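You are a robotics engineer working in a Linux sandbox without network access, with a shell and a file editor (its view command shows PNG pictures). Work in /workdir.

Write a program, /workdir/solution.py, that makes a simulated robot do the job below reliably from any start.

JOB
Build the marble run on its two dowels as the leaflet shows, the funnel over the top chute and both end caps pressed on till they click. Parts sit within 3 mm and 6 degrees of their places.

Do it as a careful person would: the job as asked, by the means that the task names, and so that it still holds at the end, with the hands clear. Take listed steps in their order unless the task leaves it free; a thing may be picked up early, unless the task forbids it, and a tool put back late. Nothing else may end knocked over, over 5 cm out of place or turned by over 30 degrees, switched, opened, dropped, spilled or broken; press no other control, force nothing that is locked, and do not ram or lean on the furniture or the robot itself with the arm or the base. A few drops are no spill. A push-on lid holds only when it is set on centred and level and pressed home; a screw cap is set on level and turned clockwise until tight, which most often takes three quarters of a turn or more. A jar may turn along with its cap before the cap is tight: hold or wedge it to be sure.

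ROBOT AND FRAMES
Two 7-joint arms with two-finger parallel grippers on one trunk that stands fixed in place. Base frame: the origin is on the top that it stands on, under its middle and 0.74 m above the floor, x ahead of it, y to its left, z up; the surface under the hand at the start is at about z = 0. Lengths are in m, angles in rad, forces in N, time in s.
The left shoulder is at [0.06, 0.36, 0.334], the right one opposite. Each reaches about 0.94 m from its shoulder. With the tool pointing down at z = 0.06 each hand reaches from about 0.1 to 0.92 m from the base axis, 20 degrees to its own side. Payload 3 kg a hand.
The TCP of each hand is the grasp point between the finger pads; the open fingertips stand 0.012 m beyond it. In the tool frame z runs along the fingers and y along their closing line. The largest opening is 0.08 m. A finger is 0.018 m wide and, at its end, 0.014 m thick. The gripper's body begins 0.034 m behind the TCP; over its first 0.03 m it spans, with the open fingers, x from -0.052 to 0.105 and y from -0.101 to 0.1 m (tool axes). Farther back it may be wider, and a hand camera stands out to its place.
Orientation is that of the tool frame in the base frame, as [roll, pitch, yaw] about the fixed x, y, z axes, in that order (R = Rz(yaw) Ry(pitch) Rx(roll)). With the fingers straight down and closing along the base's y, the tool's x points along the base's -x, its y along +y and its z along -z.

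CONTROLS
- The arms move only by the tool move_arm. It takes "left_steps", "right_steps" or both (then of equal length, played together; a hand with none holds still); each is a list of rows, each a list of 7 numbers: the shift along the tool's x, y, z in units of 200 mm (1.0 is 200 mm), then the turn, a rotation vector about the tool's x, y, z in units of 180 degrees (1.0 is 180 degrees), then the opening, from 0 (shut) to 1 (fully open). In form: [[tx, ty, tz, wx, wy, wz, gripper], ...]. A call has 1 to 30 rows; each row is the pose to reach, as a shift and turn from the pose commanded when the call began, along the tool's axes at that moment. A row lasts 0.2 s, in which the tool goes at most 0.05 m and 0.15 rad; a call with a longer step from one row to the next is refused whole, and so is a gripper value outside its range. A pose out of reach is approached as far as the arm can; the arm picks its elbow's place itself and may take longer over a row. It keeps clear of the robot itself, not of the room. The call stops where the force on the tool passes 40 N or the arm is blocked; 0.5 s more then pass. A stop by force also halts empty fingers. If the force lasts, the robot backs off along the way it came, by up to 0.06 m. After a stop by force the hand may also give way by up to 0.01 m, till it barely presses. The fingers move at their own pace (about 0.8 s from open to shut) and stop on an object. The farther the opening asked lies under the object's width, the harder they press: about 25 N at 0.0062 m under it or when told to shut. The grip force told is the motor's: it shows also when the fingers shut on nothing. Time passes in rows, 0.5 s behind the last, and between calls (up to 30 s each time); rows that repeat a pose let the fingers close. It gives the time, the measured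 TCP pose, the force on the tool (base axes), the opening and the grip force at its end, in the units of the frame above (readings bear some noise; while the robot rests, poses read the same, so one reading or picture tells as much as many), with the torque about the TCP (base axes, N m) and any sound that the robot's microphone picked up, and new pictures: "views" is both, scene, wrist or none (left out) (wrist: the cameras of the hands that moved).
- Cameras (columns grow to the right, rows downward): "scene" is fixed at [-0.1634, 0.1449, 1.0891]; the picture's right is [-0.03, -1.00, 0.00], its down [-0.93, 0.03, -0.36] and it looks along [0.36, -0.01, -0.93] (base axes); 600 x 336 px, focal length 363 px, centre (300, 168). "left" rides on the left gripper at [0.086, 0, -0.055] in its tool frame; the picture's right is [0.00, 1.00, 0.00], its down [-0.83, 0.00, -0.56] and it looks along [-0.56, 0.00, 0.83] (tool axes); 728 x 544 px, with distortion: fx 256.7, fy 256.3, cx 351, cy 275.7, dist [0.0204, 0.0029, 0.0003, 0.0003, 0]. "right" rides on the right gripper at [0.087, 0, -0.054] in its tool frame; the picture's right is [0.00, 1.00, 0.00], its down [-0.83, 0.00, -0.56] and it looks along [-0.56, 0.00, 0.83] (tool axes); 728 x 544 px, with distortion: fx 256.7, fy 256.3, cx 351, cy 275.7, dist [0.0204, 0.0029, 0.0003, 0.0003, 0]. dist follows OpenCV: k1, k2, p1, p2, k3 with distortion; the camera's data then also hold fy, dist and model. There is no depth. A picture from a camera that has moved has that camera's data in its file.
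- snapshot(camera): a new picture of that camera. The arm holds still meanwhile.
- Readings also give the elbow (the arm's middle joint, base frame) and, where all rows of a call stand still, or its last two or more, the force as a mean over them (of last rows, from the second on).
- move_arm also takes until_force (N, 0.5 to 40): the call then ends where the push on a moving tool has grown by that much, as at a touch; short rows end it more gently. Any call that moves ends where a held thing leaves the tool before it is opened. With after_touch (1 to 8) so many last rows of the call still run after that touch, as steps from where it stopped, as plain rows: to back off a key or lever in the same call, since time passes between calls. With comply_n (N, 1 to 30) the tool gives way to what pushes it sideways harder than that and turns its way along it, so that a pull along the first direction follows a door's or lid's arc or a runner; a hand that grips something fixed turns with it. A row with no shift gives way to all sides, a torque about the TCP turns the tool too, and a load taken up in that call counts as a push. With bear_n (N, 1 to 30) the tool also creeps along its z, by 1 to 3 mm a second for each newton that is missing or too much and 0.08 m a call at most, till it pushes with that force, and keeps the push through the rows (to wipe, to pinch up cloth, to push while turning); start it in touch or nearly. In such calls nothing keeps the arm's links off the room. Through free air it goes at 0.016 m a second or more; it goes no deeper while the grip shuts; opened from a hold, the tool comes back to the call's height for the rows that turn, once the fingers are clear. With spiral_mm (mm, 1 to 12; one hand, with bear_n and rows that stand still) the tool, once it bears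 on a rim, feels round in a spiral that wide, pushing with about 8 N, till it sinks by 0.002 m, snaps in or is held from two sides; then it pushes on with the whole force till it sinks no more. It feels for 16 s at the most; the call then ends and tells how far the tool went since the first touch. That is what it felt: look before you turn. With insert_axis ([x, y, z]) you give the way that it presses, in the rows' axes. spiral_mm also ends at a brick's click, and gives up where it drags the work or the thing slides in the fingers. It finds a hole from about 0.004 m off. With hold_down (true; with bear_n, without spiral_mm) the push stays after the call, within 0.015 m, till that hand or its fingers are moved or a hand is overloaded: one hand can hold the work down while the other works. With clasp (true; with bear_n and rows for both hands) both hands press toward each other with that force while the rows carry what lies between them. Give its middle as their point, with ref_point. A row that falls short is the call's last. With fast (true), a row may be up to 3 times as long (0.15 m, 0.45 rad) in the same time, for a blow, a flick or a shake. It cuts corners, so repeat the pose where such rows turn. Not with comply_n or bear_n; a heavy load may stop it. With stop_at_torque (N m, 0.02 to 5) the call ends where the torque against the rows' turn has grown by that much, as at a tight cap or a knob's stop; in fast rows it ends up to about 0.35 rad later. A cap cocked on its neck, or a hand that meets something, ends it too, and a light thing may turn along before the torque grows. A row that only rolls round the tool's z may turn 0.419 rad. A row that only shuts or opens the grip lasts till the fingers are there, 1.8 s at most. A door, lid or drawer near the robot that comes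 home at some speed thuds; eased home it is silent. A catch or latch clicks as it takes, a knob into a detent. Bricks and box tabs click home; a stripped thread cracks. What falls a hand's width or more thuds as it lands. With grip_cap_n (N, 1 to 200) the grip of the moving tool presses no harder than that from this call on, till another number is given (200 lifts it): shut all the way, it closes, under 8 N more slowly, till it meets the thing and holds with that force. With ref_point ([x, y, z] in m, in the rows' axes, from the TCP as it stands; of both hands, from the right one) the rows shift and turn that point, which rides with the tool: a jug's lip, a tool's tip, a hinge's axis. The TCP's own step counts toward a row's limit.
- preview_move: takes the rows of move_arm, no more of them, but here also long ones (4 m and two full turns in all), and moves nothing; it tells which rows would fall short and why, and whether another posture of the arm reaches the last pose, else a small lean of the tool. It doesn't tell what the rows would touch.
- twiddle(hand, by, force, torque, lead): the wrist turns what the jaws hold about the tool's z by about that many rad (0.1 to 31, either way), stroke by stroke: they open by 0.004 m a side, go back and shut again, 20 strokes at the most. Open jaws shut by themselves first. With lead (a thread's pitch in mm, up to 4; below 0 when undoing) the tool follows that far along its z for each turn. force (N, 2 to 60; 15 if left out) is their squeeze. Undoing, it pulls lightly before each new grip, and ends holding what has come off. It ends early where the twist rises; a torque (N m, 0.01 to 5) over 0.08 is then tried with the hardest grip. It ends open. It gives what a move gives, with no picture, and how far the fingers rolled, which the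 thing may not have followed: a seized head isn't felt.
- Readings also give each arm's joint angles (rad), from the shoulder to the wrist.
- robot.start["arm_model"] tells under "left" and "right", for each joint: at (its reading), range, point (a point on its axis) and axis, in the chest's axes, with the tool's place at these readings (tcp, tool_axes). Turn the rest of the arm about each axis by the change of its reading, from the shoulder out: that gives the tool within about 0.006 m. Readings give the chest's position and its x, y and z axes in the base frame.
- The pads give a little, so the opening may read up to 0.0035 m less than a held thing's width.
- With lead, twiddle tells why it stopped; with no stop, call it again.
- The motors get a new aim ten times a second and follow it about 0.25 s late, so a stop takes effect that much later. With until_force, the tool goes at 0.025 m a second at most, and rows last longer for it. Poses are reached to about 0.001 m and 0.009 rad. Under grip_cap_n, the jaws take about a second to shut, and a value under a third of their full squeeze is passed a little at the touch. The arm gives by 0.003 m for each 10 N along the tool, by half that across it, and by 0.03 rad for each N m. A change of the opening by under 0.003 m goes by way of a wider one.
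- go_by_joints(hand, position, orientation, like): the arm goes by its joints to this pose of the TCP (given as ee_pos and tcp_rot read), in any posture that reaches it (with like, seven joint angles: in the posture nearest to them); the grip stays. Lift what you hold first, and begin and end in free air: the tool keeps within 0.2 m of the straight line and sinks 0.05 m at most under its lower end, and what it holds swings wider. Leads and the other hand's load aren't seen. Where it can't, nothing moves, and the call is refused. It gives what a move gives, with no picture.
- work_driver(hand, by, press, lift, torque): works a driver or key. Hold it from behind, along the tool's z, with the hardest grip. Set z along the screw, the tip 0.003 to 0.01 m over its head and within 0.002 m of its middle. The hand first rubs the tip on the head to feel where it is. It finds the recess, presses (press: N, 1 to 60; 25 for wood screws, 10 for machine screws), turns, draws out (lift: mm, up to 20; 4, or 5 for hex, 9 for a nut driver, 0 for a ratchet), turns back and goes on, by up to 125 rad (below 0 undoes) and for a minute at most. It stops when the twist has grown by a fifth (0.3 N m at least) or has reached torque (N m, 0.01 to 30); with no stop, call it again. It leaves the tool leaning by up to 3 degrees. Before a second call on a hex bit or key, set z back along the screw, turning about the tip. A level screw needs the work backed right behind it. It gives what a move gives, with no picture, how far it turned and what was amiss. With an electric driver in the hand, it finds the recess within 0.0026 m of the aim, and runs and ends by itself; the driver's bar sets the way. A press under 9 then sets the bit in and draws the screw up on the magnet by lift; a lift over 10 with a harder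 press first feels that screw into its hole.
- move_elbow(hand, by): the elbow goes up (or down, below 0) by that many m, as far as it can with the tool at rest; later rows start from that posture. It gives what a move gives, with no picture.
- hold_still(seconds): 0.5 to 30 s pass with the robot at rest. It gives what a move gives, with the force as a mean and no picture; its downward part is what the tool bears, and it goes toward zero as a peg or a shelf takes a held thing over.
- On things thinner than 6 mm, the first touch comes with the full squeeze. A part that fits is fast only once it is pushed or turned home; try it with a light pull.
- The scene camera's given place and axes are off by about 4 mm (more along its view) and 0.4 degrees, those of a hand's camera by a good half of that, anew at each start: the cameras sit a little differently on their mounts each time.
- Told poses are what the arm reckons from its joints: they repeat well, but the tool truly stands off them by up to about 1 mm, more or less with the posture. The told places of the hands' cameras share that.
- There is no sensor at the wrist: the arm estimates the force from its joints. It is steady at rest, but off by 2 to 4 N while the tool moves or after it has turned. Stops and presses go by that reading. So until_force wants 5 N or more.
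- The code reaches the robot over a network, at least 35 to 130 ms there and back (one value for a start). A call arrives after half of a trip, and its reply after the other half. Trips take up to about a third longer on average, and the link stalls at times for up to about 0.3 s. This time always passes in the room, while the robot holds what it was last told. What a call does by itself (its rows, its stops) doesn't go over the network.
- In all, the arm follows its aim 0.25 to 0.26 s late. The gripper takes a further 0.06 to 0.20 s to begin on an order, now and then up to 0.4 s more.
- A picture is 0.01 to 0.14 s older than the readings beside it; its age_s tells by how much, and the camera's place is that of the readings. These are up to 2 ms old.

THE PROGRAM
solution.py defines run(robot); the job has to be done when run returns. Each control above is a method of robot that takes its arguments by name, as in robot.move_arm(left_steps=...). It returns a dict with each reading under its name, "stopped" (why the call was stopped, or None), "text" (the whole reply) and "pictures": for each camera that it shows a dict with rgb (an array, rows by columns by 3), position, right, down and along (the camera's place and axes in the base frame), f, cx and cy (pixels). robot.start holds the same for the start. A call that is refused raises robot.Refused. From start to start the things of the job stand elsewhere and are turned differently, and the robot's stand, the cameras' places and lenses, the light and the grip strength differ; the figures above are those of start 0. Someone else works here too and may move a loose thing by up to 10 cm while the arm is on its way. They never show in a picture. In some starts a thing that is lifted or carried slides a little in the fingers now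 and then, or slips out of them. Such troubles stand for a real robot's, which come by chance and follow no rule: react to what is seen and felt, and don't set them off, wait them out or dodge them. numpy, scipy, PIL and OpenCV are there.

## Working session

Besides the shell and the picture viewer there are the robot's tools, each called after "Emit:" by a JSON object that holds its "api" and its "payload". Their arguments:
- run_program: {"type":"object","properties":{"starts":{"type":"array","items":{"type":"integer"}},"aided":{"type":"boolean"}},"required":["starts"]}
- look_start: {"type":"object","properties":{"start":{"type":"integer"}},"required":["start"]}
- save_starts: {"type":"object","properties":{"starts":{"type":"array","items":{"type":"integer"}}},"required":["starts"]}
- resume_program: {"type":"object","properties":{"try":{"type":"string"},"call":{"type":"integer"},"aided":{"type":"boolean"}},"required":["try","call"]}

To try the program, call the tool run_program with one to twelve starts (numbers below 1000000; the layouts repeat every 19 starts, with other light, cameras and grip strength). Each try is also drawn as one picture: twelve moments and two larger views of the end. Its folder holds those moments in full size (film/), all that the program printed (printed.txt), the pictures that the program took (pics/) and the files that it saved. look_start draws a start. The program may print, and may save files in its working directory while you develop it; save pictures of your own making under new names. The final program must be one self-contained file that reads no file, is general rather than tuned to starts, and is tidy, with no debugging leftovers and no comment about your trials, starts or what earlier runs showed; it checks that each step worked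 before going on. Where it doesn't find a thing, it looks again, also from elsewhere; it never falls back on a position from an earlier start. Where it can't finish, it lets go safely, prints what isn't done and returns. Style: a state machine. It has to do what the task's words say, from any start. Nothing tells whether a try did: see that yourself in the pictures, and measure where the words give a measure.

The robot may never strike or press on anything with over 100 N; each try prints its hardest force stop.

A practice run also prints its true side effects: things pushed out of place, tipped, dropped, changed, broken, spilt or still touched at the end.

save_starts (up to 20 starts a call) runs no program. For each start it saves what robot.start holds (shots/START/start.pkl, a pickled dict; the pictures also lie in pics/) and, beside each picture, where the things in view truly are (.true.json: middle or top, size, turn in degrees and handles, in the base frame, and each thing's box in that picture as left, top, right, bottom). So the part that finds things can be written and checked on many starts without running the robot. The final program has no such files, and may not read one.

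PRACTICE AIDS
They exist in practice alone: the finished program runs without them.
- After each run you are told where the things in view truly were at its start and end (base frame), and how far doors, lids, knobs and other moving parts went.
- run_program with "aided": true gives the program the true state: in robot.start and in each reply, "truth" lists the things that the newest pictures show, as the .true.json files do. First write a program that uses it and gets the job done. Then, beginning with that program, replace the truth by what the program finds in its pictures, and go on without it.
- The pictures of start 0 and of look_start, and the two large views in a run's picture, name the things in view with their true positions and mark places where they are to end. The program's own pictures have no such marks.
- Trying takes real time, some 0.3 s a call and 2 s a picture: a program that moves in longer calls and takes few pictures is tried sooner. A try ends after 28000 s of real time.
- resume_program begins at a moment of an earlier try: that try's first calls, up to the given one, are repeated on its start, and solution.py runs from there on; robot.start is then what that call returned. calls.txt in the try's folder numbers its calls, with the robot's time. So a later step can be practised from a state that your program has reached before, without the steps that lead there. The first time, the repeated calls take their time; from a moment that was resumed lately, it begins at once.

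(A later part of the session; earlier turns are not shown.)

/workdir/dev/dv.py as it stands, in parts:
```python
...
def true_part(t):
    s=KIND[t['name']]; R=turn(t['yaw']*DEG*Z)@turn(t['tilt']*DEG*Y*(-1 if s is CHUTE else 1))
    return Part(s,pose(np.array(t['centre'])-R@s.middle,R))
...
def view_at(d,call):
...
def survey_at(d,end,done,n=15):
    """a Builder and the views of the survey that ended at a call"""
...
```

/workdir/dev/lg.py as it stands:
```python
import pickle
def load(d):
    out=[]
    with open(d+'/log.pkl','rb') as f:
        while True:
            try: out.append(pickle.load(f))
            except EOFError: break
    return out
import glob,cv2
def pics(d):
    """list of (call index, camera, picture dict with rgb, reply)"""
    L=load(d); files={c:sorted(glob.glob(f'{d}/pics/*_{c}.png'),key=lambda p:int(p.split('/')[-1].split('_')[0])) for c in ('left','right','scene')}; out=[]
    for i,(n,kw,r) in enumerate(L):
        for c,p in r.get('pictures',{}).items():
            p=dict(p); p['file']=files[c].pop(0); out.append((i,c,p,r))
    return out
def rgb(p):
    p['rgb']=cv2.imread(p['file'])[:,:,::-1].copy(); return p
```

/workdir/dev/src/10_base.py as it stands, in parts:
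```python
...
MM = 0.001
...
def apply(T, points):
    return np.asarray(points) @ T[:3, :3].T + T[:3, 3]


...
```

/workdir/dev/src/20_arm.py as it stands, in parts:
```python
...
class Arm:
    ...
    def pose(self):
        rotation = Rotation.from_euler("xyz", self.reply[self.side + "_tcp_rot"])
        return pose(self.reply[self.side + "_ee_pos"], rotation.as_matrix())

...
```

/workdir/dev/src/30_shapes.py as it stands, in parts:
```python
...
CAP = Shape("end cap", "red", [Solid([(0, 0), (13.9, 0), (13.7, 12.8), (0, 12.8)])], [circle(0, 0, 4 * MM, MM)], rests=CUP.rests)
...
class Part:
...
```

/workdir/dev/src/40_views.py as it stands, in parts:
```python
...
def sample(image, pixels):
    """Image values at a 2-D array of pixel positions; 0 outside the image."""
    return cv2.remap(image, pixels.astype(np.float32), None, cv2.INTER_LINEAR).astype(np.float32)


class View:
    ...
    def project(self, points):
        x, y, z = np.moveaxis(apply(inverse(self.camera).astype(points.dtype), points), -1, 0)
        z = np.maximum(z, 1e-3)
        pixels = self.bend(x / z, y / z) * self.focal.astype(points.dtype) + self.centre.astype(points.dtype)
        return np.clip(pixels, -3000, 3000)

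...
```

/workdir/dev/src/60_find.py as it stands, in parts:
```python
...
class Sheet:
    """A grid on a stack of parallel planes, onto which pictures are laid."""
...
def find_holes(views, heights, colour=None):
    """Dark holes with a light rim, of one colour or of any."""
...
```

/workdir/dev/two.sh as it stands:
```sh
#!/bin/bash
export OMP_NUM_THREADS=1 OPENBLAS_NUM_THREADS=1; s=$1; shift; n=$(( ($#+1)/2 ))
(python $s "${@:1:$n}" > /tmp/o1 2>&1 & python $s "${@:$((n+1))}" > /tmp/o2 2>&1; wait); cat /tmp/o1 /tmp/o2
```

View /tmp/a.png

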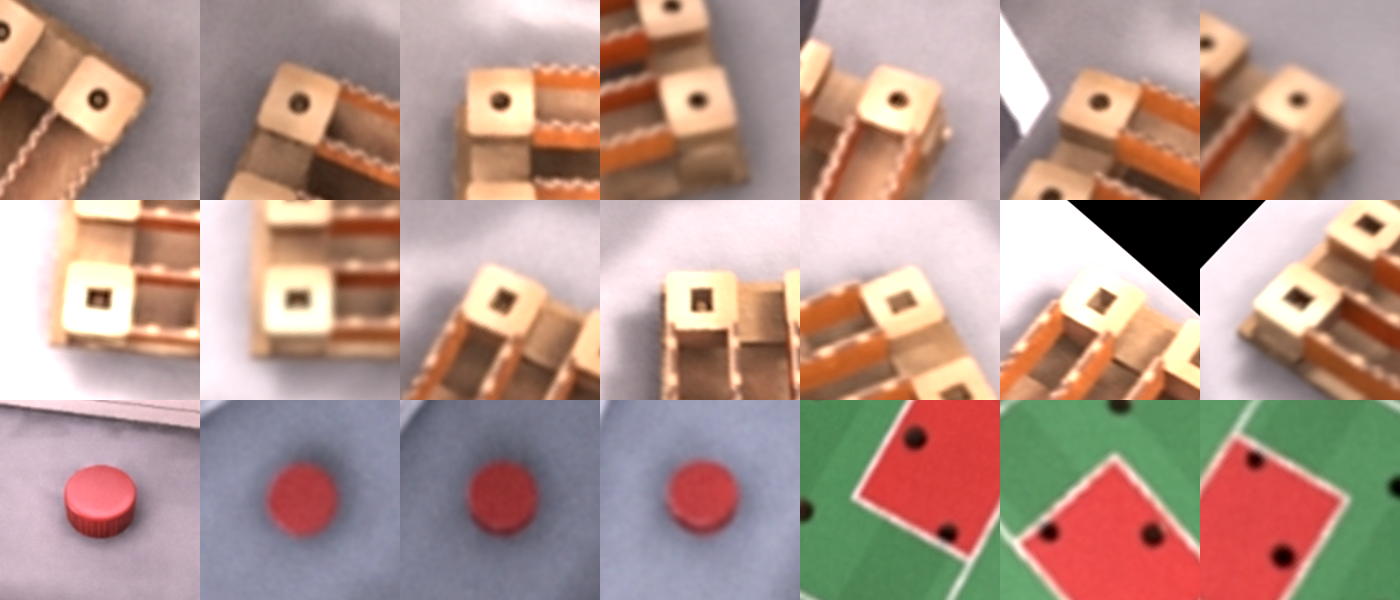

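```bash
cd /workdir/dev; cat > x.py <<'E'
from dv import *
def grey_of(self):
    table = self.project(np.mgrid[0.1:0.52:0.005, -0.3:0.7:0.005, :1].T[0])
    some = sample(self.rgb, table)[sample(self.clear, table) > 0] + 1
    g0=grey = np.median(self.rgb[-30:, ::6], (0, 1)) + 1
    for tolerance in (0.2, 0.12, 0.08):
        alike = np.ptp(np.log(some / grey), axis=1) < tolerance
        grey = np.median(some[alike], 0) if alike.sum() > 100 else grey
    return np.r_[g0[1],g0[::2]/g0[1],grey[1],grey[::2]/grey[1]]
b,vs=survey_at('019_start68',28,0)
for v in vs: print(v.arm.side,grey_of(v))
v=view_at('019_start68',320); print(grey_of(v)); p=Part(CAP,pose([.48,.195,0])); c=sample(v.rgb,v.project(apply(p.pose,CAP.body[:8]))[None])[0]; g=grey_of(v); print(c[:3]); print(cv2.cvtColor(np.float32(c/[g[4],1,g[5]])[None],cv2.COLOR_RGB2HSV)[0].T)
E
python x.py; cat > t29.py <<'E'
from dv import *
import sys,dv
old=Sheet.peaks
Sheet.peaks=lambda s,a,b,c,n,apart=11: old(s,a,b,c,100,apart)
for d in sys.argv[1:]:
    d=os.path.basename(d); L=[x[0] for x in lg.pics('../runs/'+d) if x[1]!='scene' and x[0]>0]; b,vs=survey_at(d,L[14],0)
    ends=np.vstack([apply(true_part(t).pose,np.array([(0,0,14),(220,0,-10)])*MM) for t in b.truth if 'chute' in t['name']]); o=d
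    for col in ('wood',None):
        H=find_holes(vs,range(10,80,4),col); D=cdist(ends,H); o+=f' {len(H)} {np.where(D.min(1)<9*MM,D.argmin(1),-1)}'
    print(o,flush=True)
E
./two.sh t29.py ../runs/01[789]_start*
```

```text
left [195.     0.99   1.15 174.     0.98   1.15]
left [232.     0.99   1.1  165.     0.98   1.14]
left [198.     0.99   1.15 126.     0.98   1.16]
left [249.     0.99   1.03 161.     0.99   1.14]
left [204.     0.99   1.12 128.     0.98   1.15]
left [217.     0.99   1.12 122.     0.98   1.16]
left [184.     0.99   1.16 125.     0.98   1.15]
right [176.     1.14   1.07 160.     1.12   1.08]
right [137.     1.14   1.08 141.     1.11   1.07]
right [168.     1.14   1.09 156.     1.12   1.07]
right [108.     1.15   1.05 155.     1.12   1.08]
right [109.     1.17   1.06 153.     1.12   1.07]
right [188.     1.13   1.07 145.     1.12   1.08]
right [167.     1.13   1.07 126.     1.12   1.08]
right [214.     1.13   1.07 151.     1.11   1.07]
[138.     1.31   0.94 121.     1.38   0.81]
[[195.  96. 104.]
 [199.  99. 107.]
 [130.  49.  49.]]
[[317.06 316.03 344.73 351.94 346.02 317.63 318.6  312.63]
 [  0.32   0.31   0.48   0.57   0.5    0.32   0.32   0.32]
 [141.29 144.19  94.19 107.96 122.45 140.56 139.84 145.63]]
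017_start38 15 [2 3 1 5 0 4] 68 [ 2  9  1 13  0 10]
017_start39 17 [0 4 1 3 2 5] 93 [ 2 12  0 11  6 10]
017_start40 12 [2 1 0 3 4 5] 55 [ 4  3  1 11  0 10]
017_start41 15 [-1 -1  0  5  1  2] 97 [-1 -1  0 29  5 11]
017_start42 11 [1 5 0 4 3 2] 60 [ 1 12  0 13 11  8]
017_start43 9 [1 5 2 4 0 3] 47 [ 7  9  2 12  1 10]
017_start44 15 [2 3 1 4 0 5] 60 [ 7 11  1 12  0 13]
017_start45 12 [2 4 1 3 0 5] 66 [ 3 11  1 10  0  9]
017_start46 11 [2 3 1 5 0 4] 64 [ 7 11  5 14  2 12]
017_start47 18 [0 4 2 5 1 3] 84 [ 0 13  3 15  1 12]
018_start48 11 [4 5 0 2 1 3] 67 [12 10  0  9  6  3]
018_start49 14 [1 3 0 4 2 7] 85 [ 5 17  0 29  3 20]
018_start50 12 [0 4 1 3 2 5] 57 [ 0 13  1 14  3 10]
018_start51 13 [2 3 1 5 0 4] 79 [ 6 10  4 12  0 11]
018_start52 9 [1 5 2 4 0 3] 56 [ 3 12  4 11  0 10]
018_start53 9 [1 3 2 5 0 4] 54 [2 5 1 9 0 7]
018_start54 26 [2 3 1 6 0 4] 97 [ 8 20  1 22  0 12]
018_start55 12 [0 5 2 4 1 3] 76 [ 0 12  6 13  2 11]
018_start56 19 [0 3 2 5 1 4] 81 [ 0 12  7 14  5 13]
019_start57 15 [1 4 2 5 0 3] 76 [ 1 12  6 14  0 11]
019_start58 11 [0 2 1 5 3 4] 65 [ 0  4  1 11  6  8]
019_start59 11 [0 3 1 4 2 5] 48 [0 6 2 7 3 4]
019_start60 14 [-1 -1  1  4  0  3] 99 [-1 -1  2 17  1 12]
019_start64 6 [ 0  5  2  3  1 -1] 43 [ 0 10  2 11  1  8]
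019_start65 16 [2 3 0 5 1 4] 81 [ 4 11  0 14  3 12]
019_start66 19 [2 3 1 5 0 4] 95 [ 8 11  1 13  0 12]
019_start67 13 [2 3 0 5 1 4] 56 [ 7 10  0 14  1 13]
019_start68 17 [2 4 1 5 0 3] 79 [ 2 14  1 10  0  3]
019_start72 12 [0 3 2 5 1 4] 78 [ 0 10  4 13  1 12]
019_start73 21 [4 1 0 2 3 7] 99 [ 8 14  3 20  5 16]
019_start74 14 [1 5 2 3 0 4] 68 [ 2 12  5  9  0  8]
```

```bash
cd /workdir/dev; ls; wc -l src/*.py; cat build.sh; ls /workdir
```

```text
all_layouts.txt
ba.py
build.sh
cache
dv.py
errs.py
exp.sh
exp_cap.py
exp_room.py
exp_survey.py
fix005.npy
g0.py
g1.py
g2.py
g3.py
g4.py
g5.py
layouts.pkl
lg.py
mini.py
mk_cal.py
mk_inhand.py
mounts.pkl
notes.py
pr.sh
rec.py
replay.py
seg.sh
src
src_v1
src_v2
src_v3
st.py
t1.py
t10.py
t11.py
t12.py
t13.py
t14.py
t15.py
t16.py
t17.py
t18.py
t19.py
t2.py
t20.py
t21.py
t22.py
t23.py
t24.py
t25.py
t26.py
t27.py
t28.py
t29.py
t3.py
t4.py
t5.py
t6.py
t7.py
t8.py
t9.py
tr.sh
two.sh
vw.py
x.py
   87 src/10_base.py
  273 src/20_arm.py
  159 src/30_shapes.py
  211 src/40_views.py
   58 src/50_calibrate.py
  225 src/60_find.py
  115 src/70_room.py
  236 src/80_plan.py
  419 src/90_machine.py
 1783 total
#!/bin/sh
cd /workdir/dev; cat src/*.py notes.py rec.py > ../solution.py; python -m py_compile ../solution.py && echo built
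__pycache__
dev
pics
runs
shots
solution.py
start0
```

```bash
cd /workdir/dev; cat src/10_base.py src/20_arm.py
```

```text
import copy
import itertools
from collections import Counter
from contextlib import suppress
from dataclasses import dataclass, replace
from functools import cache, cached_property

import cv2
import numpy as np
from scipy import ndimage
from scipy.optimize import least_squares
from scipy.spatial import cKDTree
from scipy.spatial.distance import cdist
from scipy.spatial.transform import Rotation

MM = 0.001
DEG = np.pi / 180
X, Y, Z = np.eye(3)


# ------------------------------------------------------------------ geometry

def turn(rotvec):
    return Rotation.from_rotvec(rotvec).as_matrix()


def rotvec(rotation):
    return Rotation.from_matrix(rotation).as_rotvec()


def norm(v):
    return np.sqrt(np.sum(np.square(v), axis=-1))


def unit(v):
    return v / (norm(v)[..., None] + 1e-12)


def wrap(angle):
    return (angle + np.pi) % (2 * np.pi) - np.pi


def pose(position=(0, 0, 0), rotation=np.eye(3)):
    """A 4 x 4 rigid transform."""
    T = np.eye(4)
    T[:3, :3], T[:3, 3] = rotation, position
    return T


def inverse(T):
    return np.linalg.inv(T)


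def apply(T, points):
    return np.asarray(points) @ T[:3, :3].T + T[:3, 3]


def shifted(T, shift):
    return pose(T[:3, 3] + shift, T[:3, :3])


def nudged(T, twist):
    """A pose shifted and turned along its own axes."""
    return T @ pose(twist[:3], turn(twist[3:]))


def at_height(T, z):
    return shifted(T, (z - T[2, 3]) * Z)


def lowest(T, points):
    """The height of the lowest of some points at a pose, or at each of a stack of poses."""
    return (T[..., 2, :3] @ points.T).min(-1) + T[..., 2, 3]


def raising(up):
    """The least turn that makes a direction point up."""
    return turn(np.arccos(unit(up)[2]) * unit(np.cross(up, Z) + 1e-6 * Y))


def tool_down(yaw, pitch=0.0):
    """Fingers down, camera on the side `yaw`; a pitch below 0 raises the camera."""
    return turn(yaw * Z) @ turn(np.pi * X) @ turn(-pitch * Y)


def heading(v):
    return np.arctan2(v[..., 1], v[..., 0])
# ------------------------------------------------------------------ the arms

FULL_OPENING = 0.08
TRAVEL_Z = 0.34          # TCP height at which hand and load clear everything on the table
AISLE = (0.36, 0.46)     # range of x in which a hand at that height may turn freely
LINK_RADIUS = 0.056
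TOUCH = 6                # N


def box_skin(low, high, step=6):
    """Points on the faces of a box given in mm."""
    ticks = [np.linspace(a, b, int(np.ceil((b - a) / step)) + 1) for a, b in zip(low, high)]
    points = np.stack(np.meshgrid(*ticks), -1).reshape(-1, 3)
    return points[((points == low) | (points == high)).any(1)] * MM


def hand_skin():
    """Points on the palm, the wrist and the camera, in the tool frame."""
    palm = box_skin((-20, -103, -104), (20, 103, -34), 7)
    palm[:, 0] *= 1 + np.clip(-9.5 * (palm[:, 2] + 34 * MM), 0, 0.6 - 3.5 * np.abs(palm[:, 1]))
    wrist = np.array([(45 * np.cos(a), 45 * np.sin(a), z) for a in np.arange(36) * 10 * DEG
                      for z in (-104, -115, -130, -150, -175, -200, -230, -260, -290)]) * MM
    camera = box_skin((-13, -13, -13), (13, 13, 13)) @ turn(34 * DEG * Y) + np.array([92.5, 0, -65]) * MM
    stalk = box_skin((0, -5, -5), (65, 5, 5)) @ turn(21 * DEG * Y) + np.array([25, 0, -95]) * MM
    return np.vstack([palm, wrist, camera, stalk, box_skin((-54, -16, -81), (-30, 16, -44)),
                      box_skin((-33, -89, -136), (33, 89, -102), 12)])


HAND = hand_skin()
FINGER = box_skin((-9.5, 0, -34), (9.5, 14, 12), 4)
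FINGER[:, 1] *= np.interp(FINGER[:, 2] / MM, (-34, -5), (1.9, 1))


@cache
def fingers(opening):
    return np.vstack([(FINGER + opening / 2 * Y) * [1, side, 1] for side in (1, -1)])


class Trouble(Exception):
    """A step did not go as expected."""


class Chain:
    """Kinematics and shape of one arm; the methods work on stacks of postures."""

    def __init__(self, start, side):
        model = start["arm_model"][side]
        chest = pose(start["chest position"], np.transpose(start["chest axes"]))
        self.at = np.array(model["at"])
        self.low, self.high = np.transpose(model["range"])
        self.points = apply(chest, model["point"])
        self.axes = unit(np.array(model["axis"]) @ chest[:3, :3].T)
        self.tool = chest @ pose(model["tcp"], turn(rotvec(np.transpose(model["tool_axes"]))))
        self.shoulder = self.points[0]
        self.sense = np.sign(self.axes[0, 2])       # the two arms mirror each other

    def forward(self, q):
        """Tool poses, and each joint's point and axis."""
        R, t = np.tile(np.eye(3), (len(q), 1, 1)), np.zeros((len(q), 3))
        points, axes = [], []
        for i, (point, axis) in enumerate(zip(self.points, self.axes)):
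            points.append(R @ point + t)
            axes.append(R @ axis)
            R = R @ turn((q[:, i] - self.at[i])[:, None] * axis)
            t = points[-1] - R @ point
        T = np.tile(np.eye(4), (len(q), 1, 1))
        T[:, :3, :3], T[:, :3, 3] = R, t
        return T @ self.tool, np.stack(points, 1), np.stack(axes, 1)

    def twist(self, T):
        """About how far the last joint is turned at tool poses, taken within its range where that can be."""
        wrist = T[..., :3, 3] - 0.21 * T[..., :3, 2]
        to_elbow = unit((self.shoulder - wrist) * [1, 1, 0]) + 0.35 * Z
        middle = (self.low[6] + self.high[6]) / 2
        return wrap(-self.sense * heading(np.einsum("...ij,...i->...j", T[..., :3, :3], to_elbow)) - middle) + middle

    def solve(self, T, q=None):
        """Postures for tool poses with the elbow as upright as it can be, and which of the poses are in reach."""
        rounds = 18 if q is None else 10
        if q is None:
            out = T[:, :2, 3] - self.shoulder[:2]
            q = np.tile([0, 0, 0, 2.3, 0, 1.0, 0], (len(T), 1))
            q[:, 0], q[:, 1], q[:, 6] = self.sense * heading(out), 2 * (norm(out) - 0.45), self.twist(T)
        low, high = self.low + 0.03, self.high - 0.03
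        low[3] = 0.7
        q = np.clip(q, low, high)
        for left in range(rounds, 0, -1):
            now, points, axes = self.forward(q)
            error = np.hstack([T[:, :3, 3] - now[:, :3, 3],
                               0.3 * rotvec(T[:, :3, :3] @ now[:, :3, :3].transpose(0, 2, 1))])
            J = np.concatenate([np.cross(axes, now[:, None, :3, 3] - points), 0.3 * axes], 2)
            free = np.ones_like(q)
            for _ in range(2):
                wish = -0.5 * (left > 5) * q * free * [0, 0, 1, 0, 0, 0, 0]
                Jf = J * free[..., None]
                rest = error - np.einsum("nij,ni->nj", Jf, wish)
                gain = np.linalg.solve(Jf.transpose(0, 2, 1) @ Jf + 1e-4 * np.eye(6), rest[..., None])
                step = wish + (Jf @ gain)[..., 0]
                free = free * ~((q >= high) & (step > 0) | (q <= low) & (step < 0))
            q = np.clip(q + step / np.maximum(1, np.abs(step).max(1, keepdims=True) / 0.4), low, high)
        return q, norm(error) < 0.3 * MM

    def links(self, q):
        """Middles of the balls that wrap the links, from the shoulder to the wrist."""
        _, joints, axes = self.forward(q)
        shoulder, upper, elbow, wrist = (joints[:, i] for i in (1, 2, 3, 5))
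        inward, back = self.sense * axes[:, 5], -self.sense * axes[:, 4]
        return np.stack([shoulder + s * axes[:, 1] for s in (-0.075, -0.035, 0, 0.035, 0.075)]
                        + [shoulder + s * (upper - shoulder) for s in (0.25, 0.5, 0.75)]
                        + [elbow + s * axes[:, 3] for s in (-0.06, 0, 0.06)]
                        + [wrist + b * back + s * inward for b, s in
                           ((0.33, 0), (0.27, 0), (0.21, 0.01), (0.14, 0.04), (0.07, 0.06), (0, 0.075), (0, 0.04), (0, 0))]
                        + [(wrist + joints[:, 6]) / 2], 1)


class Arm:
    """Moves one arm to poses in the base frame and takes its camera's pictures."""

    def __init__(self, robot, side):
        self.robot, self.side = robot, side
        self.chain = Chain(robot.start, side)
        self.reply = robot.start
        self.aim = self.pose
        self.opening = FULL_OPENING
        self.mount = np.eye(4)      # the camera's true pose in its told frame
        self.refused = []           # tool poses that it has failed to reach
        self.sounds = ""            # what has been heard while it moved

    @property
    def pose(self):
        rotation = Rotation.from_euler("xyz", self.reply[self.side + "_tcp_rot"])
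        return pose(self.reply[self.side + "_ee_pos"], rotation.as_matrix())

    @property
    def joints(self):
        return np.array(self.reply[self.side + "_joint angles"])

    @property
    def width(self):
        return self.reply[self.side + "_gripper_width"]

    @property
    def force(self):
        return np.array(self.reply[self.side + "_force"])

    @property
    def holding(self):
        return self.opening == 0 and self.width > 0.6 * MM and self.reply[self.side + "_gripper_force"] > 5

    @property
    def clicked(self):
        return self.sounds.rfind("snap") > self.sounds.rfind("pop")

    @property
    def parked(self):
        return self.bearing(self.aim) > 130 * DEG

    def bearing(self, T):
        """How far a pose lies round the outer side of the shoulder."""
        return -self.chain.sense * heading(T[:3, 3] - self.chain.shoulder)

    def rows(self, path):
        return {self.side + "_steps": [np.r_[T[:3, 3] / 0.2, rotvec(T[:3, :3]) / np.pi, self.opening / FULL_OPENING].tolist()
                                       for T in inverse(self.aim) @ np.array(path)]}

    def can_follow(self, path):
        return "every row is in reach" in self.robot.preview_move(**self.rows(path))["text"]

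    def follow(self, path, views="none", **options):
        """Play poses as rows. Tells whether a touch that was asked for ended them early."""
        for first in range(0, len(path), 30):
            batch, more = path[first:first + 30], first + 30 < len(path)
            self.reply = self.robot.move_arm(**self.rows(batch), views="none" if more else views, **options)
            self.sounds += self.reply.get("heard") or ""
            stopped, short = self.reply["stopped"], "out of reach" in self.reply["text"]
            if stopped and "as much as was asked" in stopped:
                line = unit(batch[-1][:3, 3] - self.aim[:3, 3])
                self.aim = shifted(self.aim, line * (line @ (self.pose - self.aim)[:3, 3]))
                return True
            self.aim = self.pose if stopped or short or "bear_n" in options else batch[-1]
            if stopped or short:
                if short or "left the tool" not in stopped:
                    self.refused.append(path[-1])
                raise Trouble(stopped or f"the {self.side} hand fell short of its pose")
        return False

    def line(self, goal, step=0.04, start=None):
        """Poses along the straight way to a goal."""
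        start = self.aim if start is None else start
        shift, swing = goal[:3, 3] - start[:3, 3], rotvec(goal[:3, :3] @ start[:3, :3].T)
        count = int(max(norm(shift) / step, norm(swing) / 0.13)) + 1
        return [pose(start[:3, 3] + s * shift, turn(s * swing) @ start[:3, :3])
                for s in np.arange(1, count + 1) / count]

    def sweep(self, stops):
        """Poses along straight legs on which the wrist stays within its range."""
        states = []
        for T in [self.aim, *stops]:
            place, twist = T[:3, 3], self.chain.twist(T)
            states.append(np.r_[place, twist, rotvec(self.upright(place, twist)[:3, :3].T @ T[:3, :3])])
        path = [self.aim]
        for a, b in zip(states, states[1:]):
            for *place, twist, x, y, z in np.linspace(a, b, int(max(norm((b - a)[:3]) / 0.04,
                                                                    norm((b - a)[3:]) / 0.13)) + 2)[1:]:
                step = self.upright(place, twist) @ pose(rotation=turn([x, y, z]))
                path += self.line(step, 0.045, path[-1]) if np.abs(step - path[-1]).max() > 1e-6 else []
        return path[1:]

    def upright(self, place, twist):
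        twist = np.clip(twist, self.chain.low[6] + 0.1, self.chain.high[6] - 0.1)
        return pose(place, tool_down(heading(place - self.chain.shoulder) - self.chain.sense * twist + np.pi))

    def in_aisle(self, T):
        y = np.clip(T[1, 3], self.chain.shoulder[1] - 0.62, self.chain.shoulder[1] + 0.62)
        return self.upright(np.array([np.clip(T[0, 3], *AISLE), y, TRAVEL_Z]), self.chain.twist(T))

    def way_to_park(self):
        """Stops that lead from in front of the shoulder round its outer side."""
        return [at_height(self.upright(self.chain.shoulder + turn(-self.chain.sense * bearing * DEG * Z) @ X * out, 0),
                          TRAVEL_Z) for bearing, out in ((0, 0.37), (35, 0.37), (70, 0.37), (105, 0.38), (140, 0.47))]

    def way_to_aisle(self):
        bearing = self.bearing(self.aim)
        return [at_height(self.aim, TRAVEL_Z)] + ([self.in_aisle(self.aim)] if bearing < 65 * DEG else
                                                  [T for T in self.way_to_park()[::-1] if self.bearing(T) < bearing])

    def way_to(self, goal):
        """Poses that lead up, along the aisle and down to a goal."""
        over = at_height(goal, max(TRAVEL_Z, goal[2, 3]))
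        return self.sweep([*self.way_to_aisle(), self.in_aisle(goal), over]) + [over] + self.line(goal, 0.025, over)

    def move(self, goal, step=0.04, rest=0, **options):
        return self.follow(self.line(goal, step) + [goal] * rest, **options)

    def lower(self, goal, step):
        """Go gently down to a goal. Tells how far above it the tool has come to rest."""
        for _ in range(2):      # a first touch may be the force reading's noise
            if not self.move(goal, step, rest=2, until_force=TOUCH):
                break
        return (self.pose - goal)[2, 3]

    def grip(self, opening):
        self.opening = min(opening, FULL_OPENING)
        self.follow([self.aim] * 3)

    def look(self, path=()):
        """Follow a path, let the arm settle and take a picture."""
        path = list(path) or [self.aim]
        self.follow(path + path[-1:] * 4, views="wrist")
        picture = self.reply["pictures"].get(self.side) \
            or self.robot.snapshot(camera=self.side)["pictures"][self.side]
        return View(picture, self)

    def straighten(self):
        """With the tool in free air, swing the elbow back upright if it has strayed."""
        joints = self.chain.solve(self.aim[None])[0][0]
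        if np.abs(self.joints - joints).max() < 0.25:
            return
        angles = Rotation.from_matrix(self.aim[:3, :3]).as_euler("xyz")
        try:
            self.reply = self.robot.go_by_joints(hand=self.side, position=self.aim[:3, 3].tolist(),
                                                 orientation=angles.tolist(), like=joints.tolist())
        except self.robot.Refused:
            return
        if self.reply["stopped"]:
            self.aim = self.pose
            raise Trouble(self.reply["stopped"])

    def park(self):
        """Swing out behind the shoulder, clear of the other arm's work."""
        if not self.parked:
            self.follow(self.sweep(self.way_to_aisle() + self.way_to_park()))
            self.straighten()
```

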